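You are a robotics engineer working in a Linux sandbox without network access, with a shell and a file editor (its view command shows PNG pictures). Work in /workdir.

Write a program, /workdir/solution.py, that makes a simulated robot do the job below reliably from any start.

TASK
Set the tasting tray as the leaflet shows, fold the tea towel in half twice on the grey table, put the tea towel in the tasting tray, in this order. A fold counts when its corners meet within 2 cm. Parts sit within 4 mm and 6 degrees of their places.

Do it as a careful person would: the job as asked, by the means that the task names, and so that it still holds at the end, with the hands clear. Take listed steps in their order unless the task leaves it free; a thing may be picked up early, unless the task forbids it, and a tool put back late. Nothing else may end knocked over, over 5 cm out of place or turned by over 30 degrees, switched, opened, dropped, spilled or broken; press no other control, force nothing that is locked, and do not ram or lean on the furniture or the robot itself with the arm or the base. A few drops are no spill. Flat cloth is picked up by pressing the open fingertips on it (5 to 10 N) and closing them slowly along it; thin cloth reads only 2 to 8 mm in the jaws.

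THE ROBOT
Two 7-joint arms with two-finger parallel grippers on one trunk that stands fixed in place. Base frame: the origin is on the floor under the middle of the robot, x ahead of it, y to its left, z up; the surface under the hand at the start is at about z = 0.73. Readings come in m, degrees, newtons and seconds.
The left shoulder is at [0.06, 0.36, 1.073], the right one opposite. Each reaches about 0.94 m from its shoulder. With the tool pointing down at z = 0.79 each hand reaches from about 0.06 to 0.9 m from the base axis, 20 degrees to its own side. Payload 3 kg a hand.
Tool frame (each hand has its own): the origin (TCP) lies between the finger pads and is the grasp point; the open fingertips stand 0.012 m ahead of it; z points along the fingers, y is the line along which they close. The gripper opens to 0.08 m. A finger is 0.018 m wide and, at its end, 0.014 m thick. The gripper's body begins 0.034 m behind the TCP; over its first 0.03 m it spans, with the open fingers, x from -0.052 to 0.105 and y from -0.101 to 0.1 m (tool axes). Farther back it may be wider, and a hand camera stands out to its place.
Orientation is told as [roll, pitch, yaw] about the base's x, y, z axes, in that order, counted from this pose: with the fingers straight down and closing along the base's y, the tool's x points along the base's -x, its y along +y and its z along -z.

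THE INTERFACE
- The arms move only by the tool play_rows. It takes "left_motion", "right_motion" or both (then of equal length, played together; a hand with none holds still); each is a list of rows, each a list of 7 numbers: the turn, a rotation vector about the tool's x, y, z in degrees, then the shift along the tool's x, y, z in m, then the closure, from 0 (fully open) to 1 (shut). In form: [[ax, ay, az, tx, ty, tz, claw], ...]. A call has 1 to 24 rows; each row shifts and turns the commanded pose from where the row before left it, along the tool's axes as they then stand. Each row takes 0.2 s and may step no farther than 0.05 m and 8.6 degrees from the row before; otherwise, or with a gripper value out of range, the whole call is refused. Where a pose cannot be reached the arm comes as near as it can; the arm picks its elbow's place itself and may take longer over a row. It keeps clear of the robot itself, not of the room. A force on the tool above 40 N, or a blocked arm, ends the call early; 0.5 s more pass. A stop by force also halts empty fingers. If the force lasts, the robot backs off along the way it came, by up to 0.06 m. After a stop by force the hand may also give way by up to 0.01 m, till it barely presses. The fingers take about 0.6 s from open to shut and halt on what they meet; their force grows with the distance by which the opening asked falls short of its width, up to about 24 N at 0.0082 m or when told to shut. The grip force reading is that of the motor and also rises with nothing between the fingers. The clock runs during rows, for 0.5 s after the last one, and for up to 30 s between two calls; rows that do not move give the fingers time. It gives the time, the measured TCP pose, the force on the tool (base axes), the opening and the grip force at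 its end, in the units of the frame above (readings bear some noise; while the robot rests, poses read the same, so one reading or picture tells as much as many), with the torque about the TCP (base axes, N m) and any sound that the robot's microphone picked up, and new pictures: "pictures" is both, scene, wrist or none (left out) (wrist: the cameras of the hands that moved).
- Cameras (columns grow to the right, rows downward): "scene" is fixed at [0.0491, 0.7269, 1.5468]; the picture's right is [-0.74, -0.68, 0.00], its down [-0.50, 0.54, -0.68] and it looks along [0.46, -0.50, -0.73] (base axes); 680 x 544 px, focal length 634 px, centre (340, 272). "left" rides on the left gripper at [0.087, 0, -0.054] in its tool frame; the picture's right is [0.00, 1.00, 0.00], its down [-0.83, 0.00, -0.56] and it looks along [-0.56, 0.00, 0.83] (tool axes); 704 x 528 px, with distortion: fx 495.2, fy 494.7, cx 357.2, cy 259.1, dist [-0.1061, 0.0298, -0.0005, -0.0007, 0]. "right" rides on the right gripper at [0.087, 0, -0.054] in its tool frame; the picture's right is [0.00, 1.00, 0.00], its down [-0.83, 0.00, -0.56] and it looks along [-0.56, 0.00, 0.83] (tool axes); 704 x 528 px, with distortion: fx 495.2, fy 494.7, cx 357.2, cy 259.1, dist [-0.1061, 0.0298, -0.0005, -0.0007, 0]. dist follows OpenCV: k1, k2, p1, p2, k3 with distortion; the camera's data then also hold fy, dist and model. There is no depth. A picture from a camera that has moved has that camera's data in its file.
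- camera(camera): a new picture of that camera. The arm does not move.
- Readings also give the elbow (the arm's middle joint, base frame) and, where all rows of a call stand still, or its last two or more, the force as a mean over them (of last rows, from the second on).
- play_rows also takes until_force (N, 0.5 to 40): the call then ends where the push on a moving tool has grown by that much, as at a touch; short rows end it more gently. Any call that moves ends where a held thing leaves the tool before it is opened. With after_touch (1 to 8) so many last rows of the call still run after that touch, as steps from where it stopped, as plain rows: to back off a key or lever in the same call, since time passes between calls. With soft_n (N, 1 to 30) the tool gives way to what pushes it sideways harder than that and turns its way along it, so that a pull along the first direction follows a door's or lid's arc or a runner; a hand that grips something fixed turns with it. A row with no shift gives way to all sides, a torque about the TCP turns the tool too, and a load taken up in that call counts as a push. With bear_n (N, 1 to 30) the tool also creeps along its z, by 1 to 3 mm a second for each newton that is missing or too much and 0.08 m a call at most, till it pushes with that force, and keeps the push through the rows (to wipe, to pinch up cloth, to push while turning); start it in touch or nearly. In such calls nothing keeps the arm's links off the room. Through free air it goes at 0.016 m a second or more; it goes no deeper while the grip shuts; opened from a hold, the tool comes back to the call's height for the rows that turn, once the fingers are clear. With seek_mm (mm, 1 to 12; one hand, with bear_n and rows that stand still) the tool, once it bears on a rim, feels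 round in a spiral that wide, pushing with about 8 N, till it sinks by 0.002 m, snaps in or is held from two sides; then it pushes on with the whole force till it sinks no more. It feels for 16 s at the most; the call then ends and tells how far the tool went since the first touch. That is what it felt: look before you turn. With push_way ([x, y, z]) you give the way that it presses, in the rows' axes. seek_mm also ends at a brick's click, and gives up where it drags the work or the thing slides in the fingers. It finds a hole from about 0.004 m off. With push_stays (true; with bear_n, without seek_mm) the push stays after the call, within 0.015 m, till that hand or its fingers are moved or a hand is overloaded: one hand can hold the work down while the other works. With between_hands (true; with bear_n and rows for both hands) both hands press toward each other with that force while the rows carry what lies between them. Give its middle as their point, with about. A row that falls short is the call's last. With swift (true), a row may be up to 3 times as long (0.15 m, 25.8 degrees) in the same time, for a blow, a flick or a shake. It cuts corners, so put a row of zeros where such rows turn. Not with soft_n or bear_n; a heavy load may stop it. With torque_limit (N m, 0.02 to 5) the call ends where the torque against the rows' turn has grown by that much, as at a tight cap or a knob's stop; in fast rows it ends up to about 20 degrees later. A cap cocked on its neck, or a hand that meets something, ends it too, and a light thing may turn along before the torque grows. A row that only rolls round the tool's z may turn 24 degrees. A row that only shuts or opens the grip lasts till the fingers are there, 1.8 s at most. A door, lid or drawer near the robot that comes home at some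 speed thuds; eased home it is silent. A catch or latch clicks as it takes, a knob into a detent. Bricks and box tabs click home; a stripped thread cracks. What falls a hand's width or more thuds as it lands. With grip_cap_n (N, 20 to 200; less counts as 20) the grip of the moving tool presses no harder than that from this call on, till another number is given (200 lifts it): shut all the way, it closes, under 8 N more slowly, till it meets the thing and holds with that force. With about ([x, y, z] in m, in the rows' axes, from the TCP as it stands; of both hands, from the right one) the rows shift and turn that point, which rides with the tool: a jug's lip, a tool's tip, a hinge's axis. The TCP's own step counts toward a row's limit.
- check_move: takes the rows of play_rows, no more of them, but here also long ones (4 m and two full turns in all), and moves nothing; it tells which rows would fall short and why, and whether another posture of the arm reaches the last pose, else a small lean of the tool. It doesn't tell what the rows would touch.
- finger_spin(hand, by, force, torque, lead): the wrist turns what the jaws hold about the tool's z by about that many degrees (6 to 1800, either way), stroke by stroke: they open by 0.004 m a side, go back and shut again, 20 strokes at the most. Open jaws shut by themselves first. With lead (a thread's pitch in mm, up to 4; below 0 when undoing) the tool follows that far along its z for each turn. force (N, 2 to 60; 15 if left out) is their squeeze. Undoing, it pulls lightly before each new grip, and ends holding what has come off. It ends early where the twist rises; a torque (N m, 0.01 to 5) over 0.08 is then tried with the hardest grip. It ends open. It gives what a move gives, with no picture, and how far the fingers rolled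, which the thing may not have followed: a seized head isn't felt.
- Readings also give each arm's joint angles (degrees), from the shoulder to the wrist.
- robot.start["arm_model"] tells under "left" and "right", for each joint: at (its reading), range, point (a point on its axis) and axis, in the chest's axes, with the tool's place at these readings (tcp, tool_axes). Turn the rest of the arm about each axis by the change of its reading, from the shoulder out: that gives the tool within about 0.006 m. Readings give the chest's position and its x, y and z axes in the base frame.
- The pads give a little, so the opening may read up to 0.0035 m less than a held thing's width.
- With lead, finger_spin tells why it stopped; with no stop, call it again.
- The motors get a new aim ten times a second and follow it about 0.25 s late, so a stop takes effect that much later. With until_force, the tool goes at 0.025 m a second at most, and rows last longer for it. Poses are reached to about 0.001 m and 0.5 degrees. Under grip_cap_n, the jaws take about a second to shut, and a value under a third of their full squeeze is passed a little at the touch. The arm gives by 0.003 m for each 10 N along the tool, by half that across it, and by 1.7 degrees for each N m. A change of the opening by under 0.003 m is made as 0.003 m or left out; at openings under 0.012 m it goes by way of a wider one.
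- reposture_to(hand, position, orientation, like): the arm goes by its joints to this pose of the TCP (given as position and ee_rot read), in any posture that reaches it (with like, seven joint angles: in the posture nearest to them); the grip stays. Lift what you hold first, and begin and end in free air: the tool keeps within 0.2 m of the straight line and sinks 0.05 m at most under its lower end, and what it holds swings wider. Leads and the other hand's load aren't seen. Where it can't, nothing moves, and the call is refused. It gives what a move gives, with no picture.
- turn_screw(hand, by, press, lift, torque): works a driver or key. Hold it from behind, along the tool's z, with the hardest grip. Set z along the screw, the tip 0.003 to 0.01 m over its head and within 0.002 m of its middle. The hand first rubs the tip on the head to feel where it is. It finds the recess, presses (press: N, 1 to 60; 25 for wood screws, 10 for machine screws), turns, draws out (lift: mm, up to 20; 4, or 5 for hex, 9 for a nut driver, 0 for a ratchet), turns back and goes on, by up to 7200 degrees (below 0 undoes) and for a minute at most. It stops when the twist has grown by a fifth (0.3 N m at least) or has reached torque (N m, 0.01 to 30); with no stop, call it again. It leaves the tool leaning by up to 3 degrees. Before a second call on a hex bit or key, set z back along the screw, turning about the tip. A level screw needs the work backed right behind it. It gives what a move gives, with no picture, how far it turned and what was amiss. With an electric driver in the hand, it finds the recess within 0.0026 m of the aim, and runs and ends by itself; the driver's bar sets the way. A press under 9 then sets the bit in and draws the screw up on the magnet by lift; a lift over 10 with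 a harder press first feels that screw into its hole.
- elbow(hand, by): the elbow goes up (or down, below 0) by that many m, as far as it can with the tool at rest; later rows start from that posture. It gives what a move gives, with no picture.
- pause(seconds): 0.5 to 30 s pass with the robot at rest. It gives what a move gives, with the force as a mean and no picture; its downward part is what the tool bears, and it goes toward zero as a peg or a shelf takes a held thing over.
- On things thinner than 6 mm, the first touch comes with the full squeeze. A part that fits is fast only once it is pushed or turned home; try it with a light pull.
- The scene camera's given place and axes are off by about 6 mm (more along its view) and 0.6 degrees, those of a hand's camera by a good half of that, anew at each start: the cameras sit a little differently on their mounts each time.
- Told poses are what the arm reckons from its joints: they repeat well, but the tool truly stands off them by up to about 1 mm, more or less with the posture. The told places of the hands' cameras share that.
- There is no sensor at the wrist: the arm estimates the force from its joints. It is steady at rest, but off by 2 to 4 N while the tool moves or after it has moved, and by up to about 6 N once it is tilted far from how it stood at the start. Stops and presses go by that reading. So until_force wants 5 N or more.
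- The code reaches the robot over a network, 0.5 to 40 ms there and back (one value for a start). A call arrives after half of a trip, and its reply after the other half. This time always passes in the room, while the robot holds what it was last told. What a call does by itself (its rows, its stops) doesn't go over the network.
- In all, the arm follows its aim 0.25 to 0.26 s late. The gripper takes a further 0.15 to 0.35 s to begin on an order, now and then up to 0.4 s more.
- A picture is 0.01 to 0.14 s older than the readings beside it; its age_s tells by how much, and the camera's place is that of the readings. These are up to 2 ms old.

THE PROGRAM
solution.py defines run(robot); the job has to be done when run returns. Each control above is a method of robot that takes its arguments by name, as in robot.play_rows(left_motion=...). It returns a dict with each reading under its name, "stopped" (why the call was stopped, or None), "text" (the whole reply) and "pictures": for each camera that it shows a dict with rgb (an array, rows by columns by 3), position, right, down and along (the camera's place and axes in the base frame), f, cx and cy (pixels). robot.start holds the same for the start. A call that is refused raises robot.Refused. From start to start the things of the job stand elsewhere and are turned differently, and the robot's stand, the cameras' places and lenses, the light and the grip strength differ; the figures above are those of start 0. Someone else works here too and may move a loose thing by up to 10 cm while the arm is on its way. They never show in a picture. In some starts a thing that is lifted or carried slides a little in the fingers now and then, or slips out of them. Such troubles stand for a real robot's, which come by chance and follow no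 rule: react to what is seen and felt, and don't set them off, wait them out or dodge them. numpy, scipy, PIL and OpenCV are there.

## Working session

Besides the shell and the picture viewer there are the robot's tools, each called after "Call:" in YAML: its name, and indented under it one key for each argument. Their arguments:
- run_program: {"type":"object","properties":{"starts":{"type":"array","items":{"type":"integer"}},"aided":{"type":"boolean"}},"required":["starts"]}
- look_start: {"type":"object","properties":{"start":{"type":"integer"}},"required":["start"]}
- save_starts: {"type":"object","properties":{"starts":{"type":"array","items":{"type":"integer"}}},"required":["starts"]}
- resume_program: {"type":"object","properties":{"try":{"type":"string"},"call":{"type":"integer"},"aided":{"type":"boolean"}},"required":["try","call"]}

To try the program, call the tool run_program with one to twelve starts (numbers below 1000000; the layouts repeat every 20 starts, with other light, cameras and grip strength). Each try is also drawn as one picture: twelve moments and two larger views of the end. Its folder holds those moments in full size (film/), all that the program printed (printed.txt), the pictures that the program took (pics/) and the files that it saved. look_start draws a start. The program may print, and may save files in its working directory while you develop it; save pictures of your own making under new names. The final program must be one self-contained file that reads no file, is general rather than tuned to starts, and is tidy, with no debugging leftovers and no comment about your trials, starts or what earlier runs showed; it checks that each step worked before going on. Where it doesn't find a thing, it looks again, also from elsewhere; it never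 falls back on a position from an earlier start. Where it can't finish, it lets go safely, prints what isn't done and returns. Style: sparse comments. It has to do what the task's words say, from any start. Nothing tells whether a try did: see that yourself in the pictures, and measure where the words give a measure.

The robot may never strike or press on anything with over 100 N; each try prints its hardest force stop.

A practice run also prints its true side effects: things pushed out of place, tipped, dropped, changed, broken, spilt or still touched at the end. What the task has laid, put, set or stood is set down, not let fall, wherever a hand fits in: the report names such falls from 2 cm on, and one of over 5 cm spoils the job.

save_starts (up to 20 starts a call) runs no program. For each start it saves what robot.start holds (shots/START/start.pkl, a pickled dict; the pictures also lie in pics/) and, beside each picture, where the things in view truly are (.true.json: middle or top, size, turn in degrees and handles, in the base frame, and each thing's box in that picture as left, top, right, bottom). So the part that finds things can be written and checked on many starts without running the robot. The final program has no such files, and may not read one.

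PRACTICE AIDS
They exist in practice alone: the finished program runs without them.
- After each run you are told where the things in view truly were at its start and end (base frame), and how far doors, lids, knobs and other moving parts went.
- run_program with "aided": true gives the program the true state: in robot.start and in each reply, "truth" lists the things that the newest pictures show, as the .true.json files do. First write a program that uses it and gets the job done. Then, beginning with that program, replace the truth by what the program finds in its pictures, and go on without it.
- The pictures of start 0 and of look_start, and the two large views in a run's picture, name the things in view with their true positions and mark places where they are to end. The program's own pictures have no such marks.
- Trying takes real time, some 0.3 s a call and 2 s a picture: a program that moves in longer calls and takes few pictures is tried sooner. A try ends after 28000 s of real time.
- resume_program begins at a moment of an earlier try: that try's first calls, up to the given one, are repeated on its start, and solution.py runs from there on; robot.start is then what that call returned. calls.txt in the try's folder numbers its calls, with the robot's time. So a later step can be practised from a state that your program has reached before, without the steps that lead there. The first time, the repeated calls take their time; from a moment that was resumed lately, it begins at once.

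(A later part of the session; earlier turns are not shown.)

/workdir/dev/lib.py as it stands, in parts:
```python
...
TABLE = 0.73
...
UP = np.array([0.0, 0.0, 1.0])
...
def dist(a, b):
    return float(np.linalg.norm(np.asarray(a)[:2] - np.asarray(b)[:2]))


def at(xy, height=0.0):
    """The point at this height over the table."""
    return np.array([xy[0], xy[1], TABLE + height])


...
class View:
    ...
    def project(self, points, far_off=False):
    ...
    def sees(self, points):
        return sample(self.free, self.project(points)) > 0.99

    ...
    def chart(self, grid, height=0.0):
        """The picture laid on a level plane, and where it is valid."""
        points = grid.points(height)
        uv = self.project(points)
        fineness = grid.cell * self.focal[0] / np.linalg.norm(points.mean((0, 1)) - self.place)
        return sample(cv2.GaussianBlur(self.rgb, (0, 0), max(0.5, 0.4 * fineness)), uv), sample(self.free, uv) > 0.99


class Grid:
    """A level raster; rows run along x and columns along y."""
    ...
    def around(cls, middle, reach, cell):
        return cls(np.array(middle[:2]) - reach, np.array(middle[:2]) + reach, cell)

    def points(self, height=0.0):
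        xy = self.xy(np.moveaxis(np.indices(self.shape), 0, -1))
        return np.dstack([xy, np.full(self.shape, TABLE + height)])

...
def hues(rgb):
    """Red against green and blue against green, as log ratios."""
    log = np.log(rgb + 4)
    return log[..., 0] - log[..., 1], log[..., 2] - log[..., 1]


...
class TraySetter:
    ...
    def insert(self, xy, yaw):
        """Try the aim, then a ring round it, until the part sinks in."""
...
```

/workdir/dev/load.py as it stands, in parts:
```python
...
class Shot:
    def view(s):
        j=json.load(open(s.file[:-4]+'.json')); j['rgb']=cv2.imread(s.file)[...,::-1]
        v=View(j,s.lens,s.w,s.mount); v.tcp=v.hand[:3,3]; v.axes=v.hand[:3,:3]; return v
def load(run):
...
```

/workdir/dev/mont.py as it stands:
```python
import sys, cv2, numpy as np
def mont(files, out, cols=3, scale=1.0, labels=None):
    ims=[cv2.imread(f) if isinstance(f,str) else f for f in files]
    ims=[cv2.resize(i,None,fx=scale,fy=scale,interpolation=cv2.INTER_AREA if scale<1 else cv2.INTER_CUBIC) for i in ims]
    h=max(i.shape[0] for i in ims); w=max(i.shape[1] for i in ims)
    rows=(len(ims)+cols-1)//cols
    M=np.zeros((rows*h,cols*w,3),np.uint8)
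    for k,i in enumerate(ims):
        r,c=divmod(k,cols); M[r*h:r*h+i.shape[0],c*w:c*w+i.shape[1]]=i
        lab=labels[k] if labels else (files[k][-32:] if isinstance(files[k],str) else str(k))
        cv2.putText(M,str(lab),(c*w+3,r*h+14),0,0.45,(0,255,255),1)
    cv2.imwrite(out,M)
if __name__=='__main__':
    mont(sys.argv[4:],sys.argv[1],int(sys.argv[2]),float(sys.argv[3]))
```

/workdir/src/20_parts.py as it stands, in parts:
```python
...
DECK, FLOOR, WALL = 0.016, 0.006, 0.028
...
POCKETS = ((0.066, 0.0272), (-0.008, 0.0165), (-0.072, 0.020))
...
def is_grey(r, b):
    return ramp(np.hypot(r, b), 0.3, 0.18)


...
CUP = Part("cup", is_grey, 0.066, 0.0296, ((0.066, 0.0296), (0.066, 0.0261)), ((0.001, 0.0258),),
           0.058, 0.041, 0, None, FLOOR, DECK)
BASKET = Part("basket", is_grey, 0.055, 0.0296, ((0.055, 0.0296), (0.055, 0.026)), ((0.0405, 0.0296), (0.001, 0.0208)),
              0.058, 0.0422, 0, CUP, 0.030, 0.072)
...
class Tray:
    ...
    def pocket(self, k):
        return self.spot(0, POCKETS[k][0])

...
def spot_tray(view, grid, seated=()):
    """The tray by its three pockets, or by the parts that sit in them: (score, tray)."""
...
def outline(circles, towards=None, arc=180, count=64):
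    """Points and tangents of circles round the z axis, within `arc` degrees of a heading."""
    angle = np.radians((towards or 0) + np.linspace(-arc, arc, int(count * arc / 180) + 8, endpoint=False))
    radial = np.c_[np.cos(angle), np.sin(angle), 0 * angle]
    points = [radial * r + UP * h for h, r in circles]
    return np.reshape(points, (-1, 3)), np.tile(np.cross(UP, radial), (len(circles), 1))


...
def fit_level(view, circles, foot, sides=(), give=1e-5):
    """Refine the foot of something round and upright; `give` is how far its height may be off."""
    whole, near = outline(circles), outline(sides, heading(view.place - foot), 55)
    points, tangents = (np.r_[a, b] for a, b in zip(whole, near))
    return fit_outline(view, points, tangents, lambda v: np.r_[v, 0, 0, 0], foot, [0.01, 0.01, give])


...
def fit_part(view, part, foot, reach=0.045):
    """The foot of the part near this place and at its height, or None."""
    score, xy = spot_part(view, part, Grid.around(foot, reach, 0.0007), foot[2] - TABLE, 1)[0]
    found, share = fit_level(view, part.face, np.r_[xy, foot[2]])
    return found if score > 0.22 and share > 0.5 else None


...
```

```bash
cd /workdir; cat > /tmp/a.py <<'E'
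import sys; sys.path.insert(0,'/workdir/dev')
from load import *
np.set_printoptions(precision=4)
ims=[]
for run in ('010_start7','010_start0'):
  S,log=load(run)
  for k in (5,9):
    v=S[k].view()
    sc,g=spot_tray(v,Grid.around(v.tcp,0.2,0.001))
    im=v.rgb[...,::-1].astype(np.uint8).copy()
    for i,(_,r) in enumerate(POCKETS):
        foot,share=fit_level(v,[(DECK,r)],at(g.pocket(i)))
        for p in v.project(outline([(DECK,r)],count=16)[0]+foot): cv2.circle(im,tuple(np.round(p).astype(int)),1,(0,0,255),-1)
        print(run,k,i,[round(fit_level(v,[(DECK,r+d)],at(g.pocket(i)))[1],2) for d in (-.001,-.0005,0,.0005,.001,.0015)])
    print(v.focal,v.centre,v.warp)
    ims.append(im)
mont(ims,'/workdir/view/a.png',2,1)
E
python3 /tmp/a.py; python3 - <<'E'
import json,glob
for s in range(20):
    t=json.load(open(glob.glob(f'/workdir/shots/{s}/pics/*scene*.true.json')[0]))
    t=t if isinstance(t,list) else t.get('things',t)
    print(s,[(x['name'][:6],x.get('size')) for x in t if x['name'] in('tasting cup','sand timer','leaf caddy','tasting tray')])
E
```

```text
010_start7 5 0 [1.0, 1.0, 0.53, 0.46, 0.58, 0.61]
010_start7 5 1 [1.0, 1.0, 0.85, 0.53, 0.53, 0.42]
010_start7 5 2 [0.65, 0.5, 0.42, 0.47, 0.39, 0.36]
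[495.2 494.7] [357.2 259.1] [-0.1061  0.0298 -0.0005 -0.0007  0.    ]
010_start7 9 0 [1.0, 0.74, 0.54, 0.56, 0.53, 0.35]
010_start7 9 1 [0.61, 0.43, 0.57, 0.51, 0.46, 0.43]
010_start7 9 2 [0.51, 0.46, 0.38, 0.43, 0.36, 0.4]
[495.2 494.7] [357.2 259.1] [-0.1061  0.0298 -0.0005 -0.0007  0.    ]
010_start0 5 0 [0.61, 0.94, 1.0, 1.0, 0.9, 0.44]
010_start0 5 1 [0.72, 0.92, 1.0, 1.0, 0.5, 0.54]
010_start0 5 2 [0.68, 0.94, 1.0, 1.0, 0.47, 0.53]
[495.2 494.7] [357.2 259.1] [-0.1061  0.0298 -0.0005 -0.0007  0.    ]
010_start0 9 0 [0.76, 0.61, 1.0, 1.0, 0.54, 0.61]
010_start0 9 1 [0.71, 0.76, 1.0, 1.0, 0.44, 0.44]
010_start0 9 2 [0.75, 0.78, 1.0, 0.99, 0.5, 0.49]
[495.2 494.7] [357.2 259.1] [-0.1061  0.0298 -0.0005 -0.0007  0.    ]
0 [('tastin', [0.059, 0.058, 0.066]), ('sand t', [0.032, 0.032, 0.084]), ('leaf c', [0.039, 0.039, 0.046]), ('tastin', [0.198, 0.262]), ('tastin', [0.21, 0.37, 0.028])]
1 [('tastin', [0.059, 0.058, 0.066]), ('sand t', [0.032, 0.032, 0.084]), ('leaf c', [0.039, 0.039, 0.046]), ('tastin', [0.198, 0.262]), ('tastin', [0.21, 0.37, 0.028])]
2 [('tastin', [0.059, 0.058, 0.066]), ('sand t', [0.032, 0.032, 0.084]), ('leaf c', [0.039, 0.039, 0.046]), ('tastin', [0.198, 0.262]), ('tastin', [0.21, 0.37, 0.028])]
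3 [('tastin', [0.059, 0.058, 0.066]), ('sand t', [0.032, 0.032, 0.084]), ('leaf c', [0.039, 0.039, 0.046]), ('tastin', [0.198, 0.262]), ('tastin', [0.21, 0.37, 0.028])]
4 [('tastin', [0.059, 0.058, 0.066]), ('sand t', [0.032, 0.032, 0.084]), ('leaf c', [0.039, 0.039, 0.046]), ('tastin', [0.198, 0.262]), ('tastin', [0.21, 0.37, 0.028])]
5 [('tastin', [0.059, 0.058, 0.066]), ('sand t', [0.032, 0.032, 0.084]), ('leaf c', [0.039, 0.039, 0.046]), ('tastin', [0.198, 0.262]), ('tastin', [0.21, 0.37, 0.028])]
6 [('tastin', [0.059, 0.058, 0.066]), ('sand t', [0.032, 0.032, 0.084]), ('leaf c', [0.039, 0.039, 0.046]), ('tastin', [0.198, 0.262]), ('tastin', [0.21, 0.37, 0.028])]
7 [('tastin', [0.059, 0.058, 0.066]), ('sand t', [0.032, 0.032, 0.084]), ('leaf c', [0.039, 0.039, 0.046]), ('tastin', [0.198, 0.262]), ('tastin', [0.21, 0.37, 0.028])]
8 [('tastin', [0.059, 0.058, 0.066]), ('sand t', [0.032, 0.032, 0.084]), ('leaf c', [0.039, 0.039, 0.046]), ('tastin', [0.198, 0.262]), ('tastin', [0.21, 0.37, 0.028])]
9 [('tastin', [0.059, 0.058, 0.066]), ('sand t', [0.032, 0.032, 0.084]), ('leaf c', [0.039, 0.039, 0.046]), ('tastin', [0.198, 0.262]), ('tastin', [0.21, 0.37, 0.028])]
10 [('tastin', [0.059, 0.058, 0.066]), ('sand t', [0.032, 0.032, 0.084]), ('leaf c', [0.039, 0.039, 0.046]), ('tastin', [0.198, 0.262]), ('tastin', [0.21, 0.37, 0.028])]
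11 [('tastin', [0.059, 0.058, 0.066]), ('sand t', [0.032, 0.032, 0.084]), ('leaf c', [0.039, 0.039, 0.046]), ('tastin', [0.198, 0.262]), ('tastin', [0.21, 0.37, 0.028])]
12 [('tastin', [0.059, 0.058, 0.066]), ('sand t', [0.032, 0.032, 0.084]), ('leaf c', [0.039, 0.039, 0.046]), ('tastin', [0.198, 0.262]), ('tastin', [0.21, 0.37, 0.028])]
13 [('tastin', [0.059, 0.058, 0.066]), ('sand t', [0.032, 0.032, 0.084]), ('leaf c', [0.039, 0.039, 0.046]), ('tastin', [0.198, 0.262]), ('tastin', [0.21, 0.37, 0.028])]
14 [('tastin', [0.059, 0.058, 0.066]), ('sand t', [0.032, 0.032, 0.084]), ('leaf c', [0.039, 0.039, 0.046]), ('tastin', [0.198, 0.262]), ('tastin', [0.21, 0.37, 0.028])]
15 [('tastin', [0.059, 0.058, 0.066]), ('sand t', [0.032, 0.032, 0.084]), ('leaf c', [0.039, 0.039, 0.046]), ('tastin', [0.198, 0.262]), ('tastin', [0.21, 0.37, 0.028])]
16 [('tastin', [0.059, 0.058, 0.066]), ('sand t', [0.032, 0.032, 0.084]), ('leaf c', [0.039, 0.039, 0.046]), ('tastin', [0.198, 0.262]), ('tastin', [0.21, 0.37, 0.028])]
17 [('tastin', [0.059, 0.058, 0.066]), ('sand t', [0.032, 0.032, 0.084]), ('leaf c', [0.039, 0.039, 0.046]), ('tastin', [0.198, 0.262]), ('tastin', [0.21, 0.37, 0.028])]
18 [('tastin', [0.059, 0.058, 0.066]), ('sand t', [0.032, 0.032, 0.084]), ('leaf c', [0.039, 0.039, 0.046]), ('tastin', [0.198, 0.262]), ('tastin', [0.21, 0.37, 0.028])]
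19 [('tastin', [0.059, 0.058, 0.066]), ('sand t', [0.032, 0.032, 0.084]), ('leaf c', [0.039, 0.039, 0.046]), ('tastin', [0.198, 0.262]), ('tastin', [0.21, 0.37, 0.028])]
```

View /workdir/view/a.png

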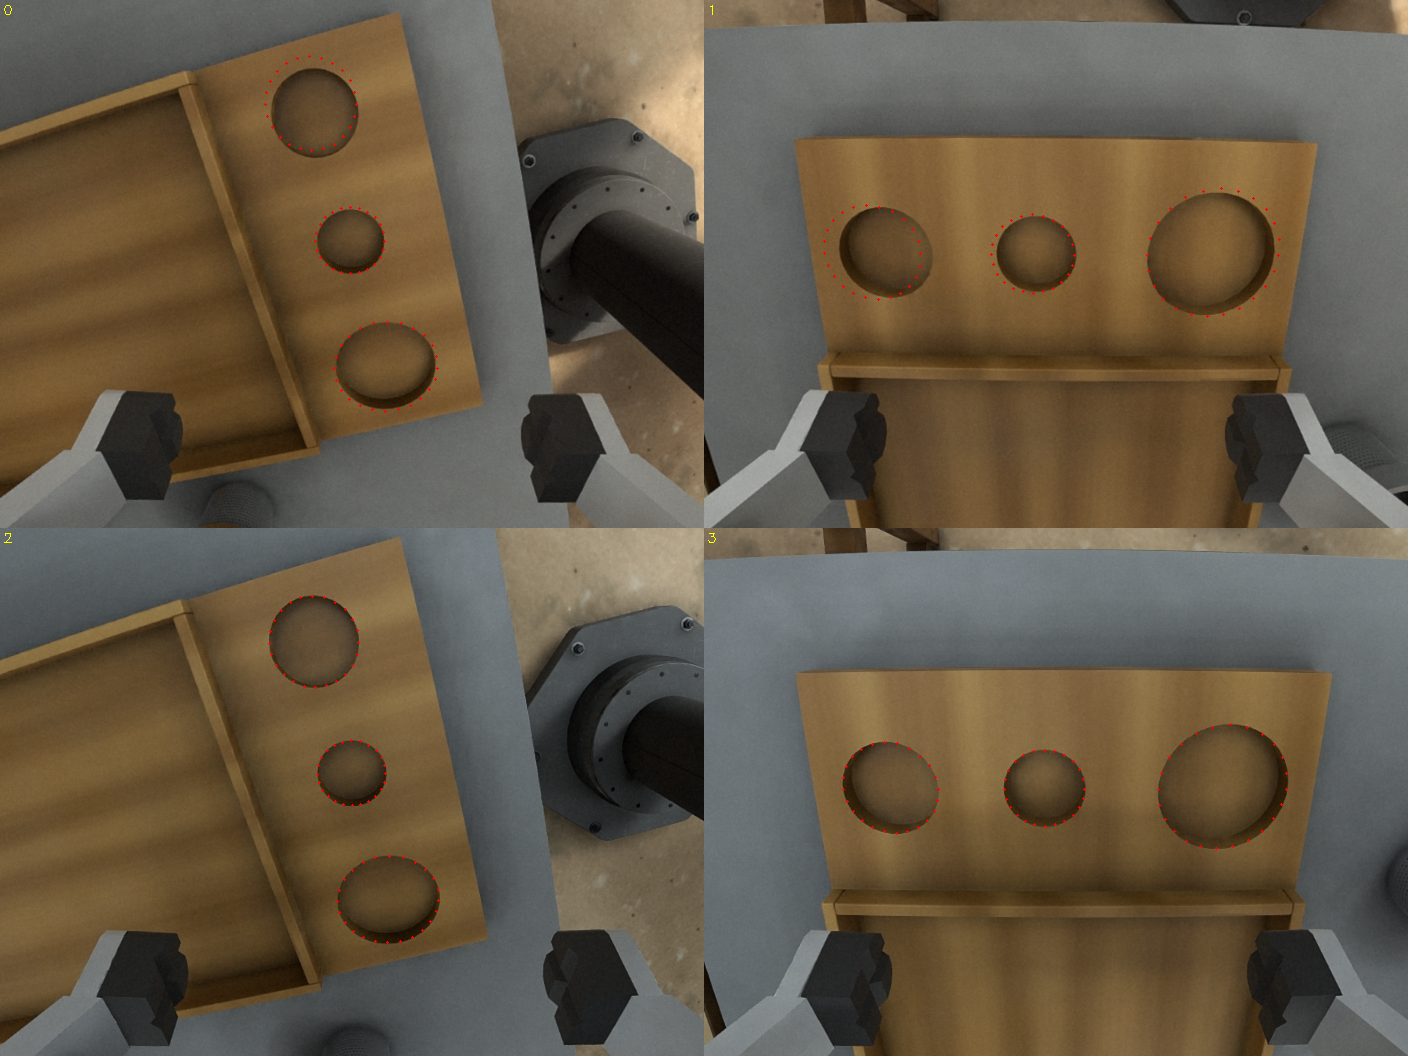

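```bash
cd /workdir; python3 - <<'E'
import sys; sys.path.insert(0,'/workdir/dev')
from load import *
S,log=load('010_start14')
mont([S[k].view().rgb[...,::-1].astype(np.uint8) for k in (11,13,15,17,19,21)],'/workdir/view/a.png',3,0.7)
import glob
t=json.load(open(glob.glob(f'/workdir/shots/14/pics/*scene*.true.json')[0]))
t=t if isinstance(t,list) else t.get('things',t)
for x in t: print(x['name'],x.get('centre'))
E
```

```text
tasting cup [0.709, -0.282, 0.763]
infuser basket [0.587, -0.263, 0.757]
cup lid [0.404, -0.162, 0.743]
sand timer [0.666, -0.077, 0.772]
leaf caddy [0.633, -0.156, 0.753]
caddy lid [0.547, -0.182, 0.742]
tea towel [0.591, 0.152, 0.748]
grey table None
tasting tray None
tasting tray [0.595, -0.465, 0.744]
tasting tray leaflet [0.882, -0.124, 0.863]
```

View /workdir/view/a.png

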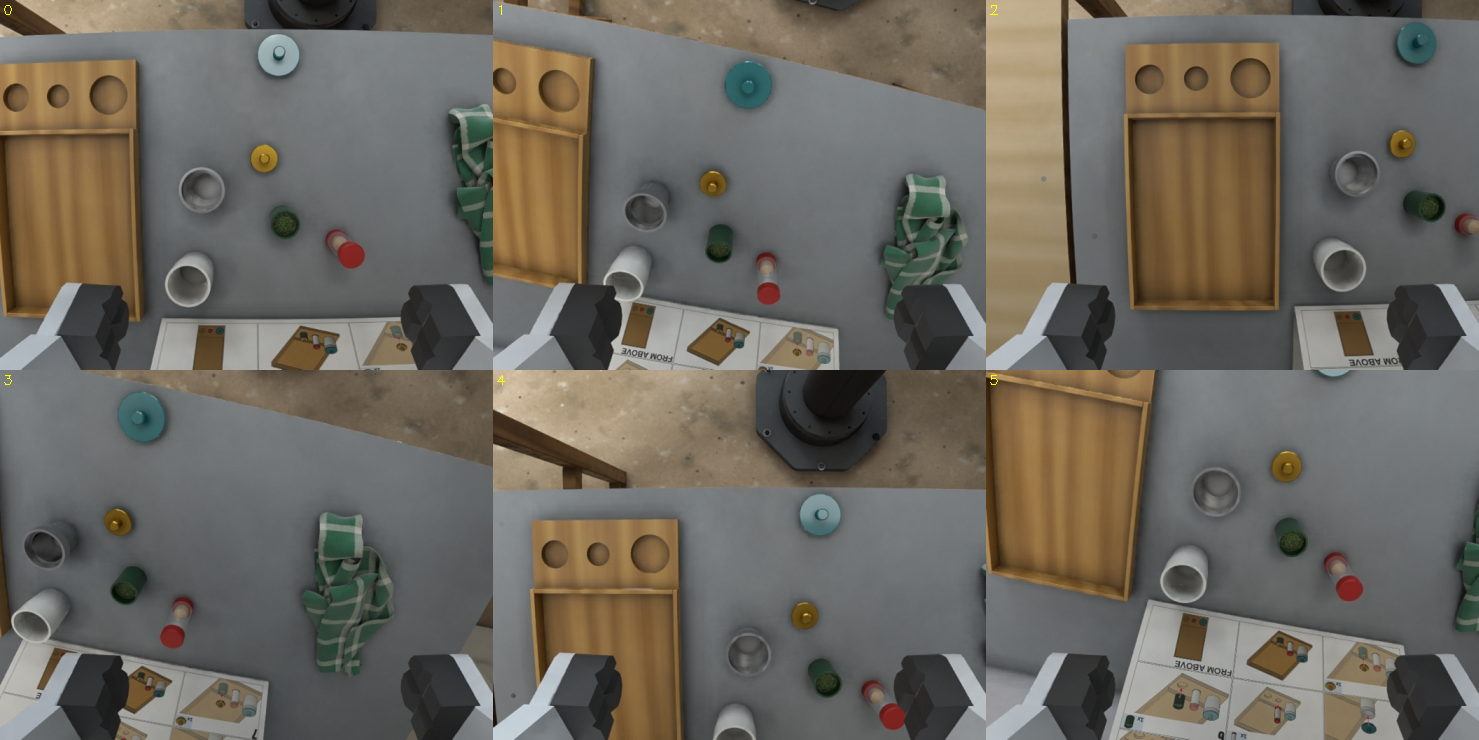

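```bash
cd /workdir; cat > /tmp/a.py <<'E'
import sys; sys.path.insert(0,'/workdir/dev')
from load import *
import glob,pickle
np.set_printoptions(precision=2)
def truth(s):
    t=json.load(open(glob.glob(f'/workdir/shots/{s}/pics/*scene*.true.json')[0]))
    t=t if isinstance(t,list) else t.get('things',t)
    return {x['name']:x for x in t}
def white(v,part,foot):
    g=Grid.around(foot,0.07,0.001)
    rgb,valid=v.chart(g,foot[2]-TABLE+part.height)
    l=np.log(rgb.mean(2)+4)
    r=np.linalg.norm(g.points()[...,:2]-foot[:2],axis=2)
    grey=is_grey(*hues(rgb))>0.5
    out=(r>0.036)&valid&grey
    return np.median(l[(r>0.0268)&(r<0.0288)])-np.median(l[out]), np.percentile(l[(r>0.0268)&(r<0.0288)],20)-np.percentile(l[out],40)
res={CUP:[],BASKET:[]}
for d in sorted(glob.glob('runs/0[01][09]_start*')):
    run=d.split('/')[1]; s=int(run.split('start')[1])
    try: S,log=load(run)
    except Exception as e: print(run,e); continue
    T=truth(s); row=[]
    first=min([int(re.search(r'#(\d+)',l)[1]) for l in log if ' plan ' in l] or [99])
    for part,name in ((CUP,'tasting cup'),(BASKET,'infuser basket')):
        if name not in T: continue
        vals=[]
        for k in sorted(S):
            if k<10 or k>first: continue
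            v=S[k].view(); foot=at(T[name]['centre'])
            if not v.sees(foot+UP*part.height): continue
            f=fit_part(v,part,foot)
            if f is None or dist(f,foot)>0.005: continue
            vals.append(white(v,part,f))
        res[part]+=vals
        if vals: row.append((np.min(vals,0),np.max(vals,0),len(vals)))
    print(run,row)
for p in res: print(p.name,np.percentile(res[p],[0,5,50,95,100],axis=0).T)
E
python3 /tmp/a.py 2>&1 | sed 's/array//g'
```

```text
009_start0 [(([0.51, 0.3 ], dtype=float32), ([0.57, 0.55], dtype=float32), 6), (([-0.1 , -0.12], dtype=float32), ([0.67, 0.58], dtype=float32), 7)]
009_start1 [(([0.43, 0.43], dtype=float32), ([0.58, 0.59], dtype=float32), 7), (([ 0.01, -0.01], dtype=float32), ([0.24, 0.21], dtype=float32), 7)]
009_start11 [(([0.47, 0.46], dtype=float32), ([0.55, 0.53], dtype=float32), 5), (([-0.07, -0.43], dtype=float32), ([0.52, 0.41], dtype=float32), 7)]
009_start12 [(([0.43, 0.38], dtype=float32), ([0.47, 0.47], dtype=float32), 7), (([ 0.03, -0.53], dtype=float32), ([0.26, 0.23], dtype=float32), 6)]
009_start13 [(([0.42, 0.41], dtype=float32), ([0.51, 0.47], dtype=float32), 7), (([-0.02,  0.03], dtype=float32), ([0.17, 0.19], dtype=float32), 6)]
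009_start16 [(([0.52, 0.51], dtype=float32), ([0.54, 0.53], dtype=float32), 7), (([-0.01, -0.04], dtype=float32), ([0.1 , 0.04], dtype=float32), 7)]
009_start18 [(([0.55, 0.04], dtype=float32), ([0.61, 0.61], dtype=float32), 6), (([-0.06, -0.09], dtype=float32), ([0.46, 0.43], dtype=float32), 7)]
009_start2 [(([0.46, 0.44], dtype=float32), ([0.5 , 0.49], dtype=float32), 7), (([ 0.01, -0.31], dtype=float32), ([0.1 , 0.09], dtype=float32), 7)]
009_start3 [(([0.51, 0.55], dtype=float32), ([0.6 , 0.61], dtype=float32), 7), (([ 0.01, -0.06], dtype=float32), ([0.08, 0.05], dtype=float32), 7)]
009_start4 [(([0.42, 0.33], dtype=float32), ([0.52, 0.52], dtype=float32), 5), (([-0.37, -0.41], dtype=float32), ([0.49, 0.41], dtype=float32), 7)]
009_start5 [(([0.54, 0.51], dtype=float32), ([0.56, 0.54], dtype=float32), 6), (([-0.13, -0.13], dtype=float32), ([0.15, 0.15], dtype=float32), 7)]
009_start9 [(([0.5 , 0.44], dtype=float32), ([0.61, 0.6 ], dtype=float32), 5), (([ 0.04, -0.  ], dtype=float32), ([0.52, 0.43], dtype=float32), 5)]
010_start0 [(([0.49, 0.41], dtype=float32), ([0.55, 0.53], dtype=float32), 5), (([-0.07, -0.09], dtype=float32), ([0.66, 0.58], dtype=float32), 7)]
010_start10 [(([0.56, 0.55], dtype=float32), ([0.61, 0.62], dtype=float32), 6), (([-0.08, -0.45], dtype=float32), ([0.41, 0.36], dtype=float32), 7)]
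010_start14 [(([0.48, 0.51], dtype=float32), ([0.59, 0.62], dtype=float32), 9), (([-0.01, -0.68], dtype=float32), ([0.18, 0.13], dtype=float32), 15)]
010_start15 [(([0.58, 0.57], dtype=float32), ([0.64, 0.63], dtype=float32), 7), (([ 0.09, -0.2 ], dtype=float32), ([0.32, 0.26], dtype=float32), 6)]
010_start16 [(([0.51, 0.51], dtype=float32), ([0.55, 0.54], dtype=float32), 7), (([-0.02, -0.05], dtype=float32), ([0.12, 0.04], dtype=float32), 7)]
010_start17 [(([0.36, 0.14], dtype=float32), ([0.59, 0.66], dtype=float32), 13), (([ 0.02, -0.49], dtype=float32), ([0.71, 0.7 ], dtype=float32), 11)]
010_start19 [(([0.49, 0.47], dtype=float32), ([0.63, 0.52], dtype=float32), 7), (([-0.04, -0.04], dtype=float32), ([0.09, 0.07], dtype=float32), 7)]
010_start2 [(([0.44, 0.43], dtype=float32), ([0.49, 0.48], dtype=float32), 7), (([-0.  , -0.08], dtype=float32), ([0.09, 0.08], dtype=float32), 7)]
010_start5 [(([ 0.47, -0.12], dtype=float32), ([0.57, 0.55], dtype=float32), 7), (([-0.13, -0.12], dtype=float32), ([0.15, 0.16], dtype=float32), 7)]
010_start6 [(([0.43, 0.41], dtype=float32), ([0.51, 0.49], dtype=float32), 7), (([-0.06, -0.03], dtype=float32), ([0.26, 0.15], dtype=float32), 6)]
010_start7 []
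010_start8 [(([0.46, 0.45], dtype=float32), ([0.52, 0.53], dtype=float32), 9), (([-0.1, -0.7], dtype=float32), ([0.62, 0.54], dtype=float32), 8)]
cup [[ 0.36  0.43  0.52  0.6   0.64]
 [-0.12  0.41  0.51  0.61  0.66]]
basket [[-0.37 -0.1   0.08  0.51  0.71]
 [-0.7  -0.39  0.03  0.4   0.7 ]]
```

```bash
cd /workdir; grep -B8 -A3 "TROUBLE the sand timer" runs/010_start17/log.txt | cut -c1-170 | head -n 30; grep -A8 "#233 TROUBLE" runs/010_start17/log.txt | cut -c1-170;  grep -B12 -A1 "#269 TROUBLE" runs/010_start15/log.txt | cut -c1-170; sed -n 246,256p runs/010_start15/trace.txt | cut -c1-260
```

```text
 226  167 #110    hold 0.82 0.79 0.2
 231  173 #116   inspect cup lid (array([0.4, 0.1, 0.2]), [0.98, 0.99]) 0
 237  177 #118   parts {'sand timer': (0.96, [0.573, -0.185]), 'caddy': (0.88, [0.749, -0.175]), 'caddy lid': (0.94, [0.641, -0.156])}
 237  177 #118  plan sand timer 0.27 0 0 -80
 247  186 #127   grip 0.0313 0.64 [-0.9 -0.2 75.9]
 255  193 #130    hold 0.91 0.91 -0.1
 255  193 #130   sight [-2.   1.7]
 256  194 #132    hold 0.72 0.71 0.2 0.9 -0.6 -4.8
 256  194 #132 TROUBLE the sand timer has turned in the fingers {'name': 'sand timer', 'centre': [0.508, -0.471, 0.802], 'size': [0.032, 0.032, 0.084], 'yaw': -150.0, 'ti
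 263  199 #135    hold 0.94 0.93 -0.1
 274  211 #144 tray 0.95 Tray(row=array([ 0.50936409, -0.46634103]), yaw=-0.5)
 277  214 #146   parts {'sand timer': (0.96, [0.508, -0.263]), 'caddy': (0.87, [0.748, -0.175]), 'caddy lid': (0.95, [0.64, -0.157])}
 277  214 #146  plan sand timer 0.37 0 -30 -80
 287  223 #154   grip 0.031 0.64 [ 0.1 -0.6 75.9]
 294  228 #157    hold 0.95 0.95 -0.1
 294  228 #157   sight [-0.2  1.1]
 296  229 #159    hold 0.77 0.75 -0.1 0.9 -0.6 -4.8
 296  229 #159 TROUBLE the sand timer has turned in the fingers {'name': 'sand timer', 'centre': [0.509, -0.47, 0.802], 'size': [0.032, 0.032, 0.084], 'yaw': 160.0, 'tilt
 302  234 #162    hold 0.96 0.95 -0.1
 312  246 #171 tray 0.94 Tray(row=array([ 0.50955158, -0.46627236]), yaw=-0.5)
 315  249 #173   parts {'sand timer': (0.96, [0.513, -0.263]), 'caddy': (0.87, [0.749, -0.175]), 'caddy lid': (0.95, [0.641, -0.156])}
 379  312 #233 TROUBLE the caddy has turned in the fingers {'name': 'leaf caddy', 'centre': [0.509, -0.536, 0.759], 'size': [0.039, 0.039, 0.046], 'yaw': 36.0, 'tilt': 0,
 386  319 #238 tray 0.84 Tray(row=array([ 0.50944425, -0.46688076]), yaw=-0.5)
 391  323 #242   inspect caddy None 90
 395  326 #244   parts {'caddy lid': (0.94, [0.64, -0.157])}
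 399  329 #246   parts {'caddy lid': (0.95, [0.641, -0.157])}
 404  332 #248   parts {'caddy lid': (0.94, [0.639, -0.156])}
 407  335 #250   parts {'caddy lid': (0.96, [0.642, -0.157])}
 410  338 #252   parts {'caddy lid': (0.95, [0.64, -0.156])}
 413  340 #254   parts {'caddy lid': (0.95, [0.64, -0.157])}
 345  296 #245   home 1.2 [-0.3 -0.9  1.3]
 346  296 #246    hold 0.03 0.56 7.7 0.67 9.0 -14.4
 346  296 #246 TROUBLE the caddy has turned in the fingers {'name': 'leaf caddy', 'centre': [0.507, -0.487, 0.759], 'size': [0.039, 0.039, 0.046], 'yaw': 29.0, 'tilt': 0,
 355  303 #251 tray 0.85 Tray(row=array([ 0.50778742, -0.41427711]), yaw=-0.5)
 359  307 #255   inspect caddy None 90
 362  309 #257   parts {'caddy lid': (0.95, [0.677, -0.054])}
 366  311 #259   parts {'caddy lid': (0.95, [0.679, -0.054])}
 369  314 #261   parts {'caddy lid': (0.95, [0.679, -0.054])}
 374  319 #263   parts {'caddy lid': (0.95, [0.678, -0.054])}
 378  322 #265   parts {}
 380  324 #267   parts {'caddy lid': (0.95, [0.679, -0.053])}
 384  327 #269   parts {}
 384  327 #269 TROUBLE the caddy was not found {'name': 'leaf caddy', 'centre': [0.442, 0.225, 0.02], 'size': [0.039, 0.039, 0.046], 'yaw': 161.0, 'tilt': 90, 'foot_top_z
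 388  331 #272 tray 0.85 Tray(row=array([ 0.50863556, -0.41326706]), yaw=-1.0)
#246 295.7 camera {'camera': 'right'} 
#247 296.8 play_rows R[2 [  2.6  -0.  -14.8] c1.00] p[ 0.5074 -0.4867  0.8053] r[ -0.1  10.  -49.9] f[-0.4 -0.2 -2.5] w0.0372 g28 {} 
#248 299.6 play_rows R[20 [166.4 178.7  60.2] c1.00] p[ 0.5107 -0.3291  0.9037] r[ -0.4  18.1 -50.1] f[ 0.  -1.6 -1.1] w0.0000 g20 {} stopped in row 11 (right hand): the held thing left the tool; the commanded pose is now the measured one
#249 300.5 play_rows L[2 [-0.1 -0.1  0. ] c0.00] p[0.42   0.4499 1.1   ] r[ 0.   0.  -0.2] f[0.9 0.1 1. ] w0.0800 g0 {}  heard: thud
#250 302.7 play_rows R[8 [  38.5  -69.8 -215. ] c0.00] p[ 0.5234 -0.4136  1.1192] r[ 0.1 29.9  0. ] f[-0.3  0.4 -1.2] w0.0800 g0 {}  heard: thud
#251 302.7 camera {'camera': 'right'} 
#252 305.4 play_rows R[6 [-40.7  84.3 235.6] c0.00] p[ 0.4903 -0.3295  0.8795] r[-0.1  0.2  0. ] f[ 0.6 -0.3  1.1] w0.0800 g0 {} 
#253 305.4 camera {'camera': 'right'} 
#254 306.9 play_rows R[4 [-45.9   0.4  -6.4] c0.00] p[ 0.5377 -0.3282  0.878 ] r[-0.1 24.7  0.2] f[-1.1  0.6  0.7] w0.0800 g0 {} 
#255 306.9 camera {'camera': 'right'} 
#256 309.1 play_rows R[8 [  45.6  182.5 -266.4] c0.00] p[ 0.6092 -0.1471  1.1395] r[-0.3 25.  -0.2] f[ 0.3 -0.1 -1.6] w0.0800 g0 {} 
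```

```bash
cd /workdir; python3 - <<'E'
import sys; sys.path.insert(0,'/workdir/dev')
from load import *
S,log=load('010_start17')
ks=[k for k in sorted(S) if 120<=k<=136]
print(ks)
mont([S[k].view().rgb[...,::-1].astype(np.uint8) for k in ks],'/workdir/view/a.png',3,0.7,[str(k) for k in ks])
E
```

```text
[120, 122, 127, 130, 132, 135]
```

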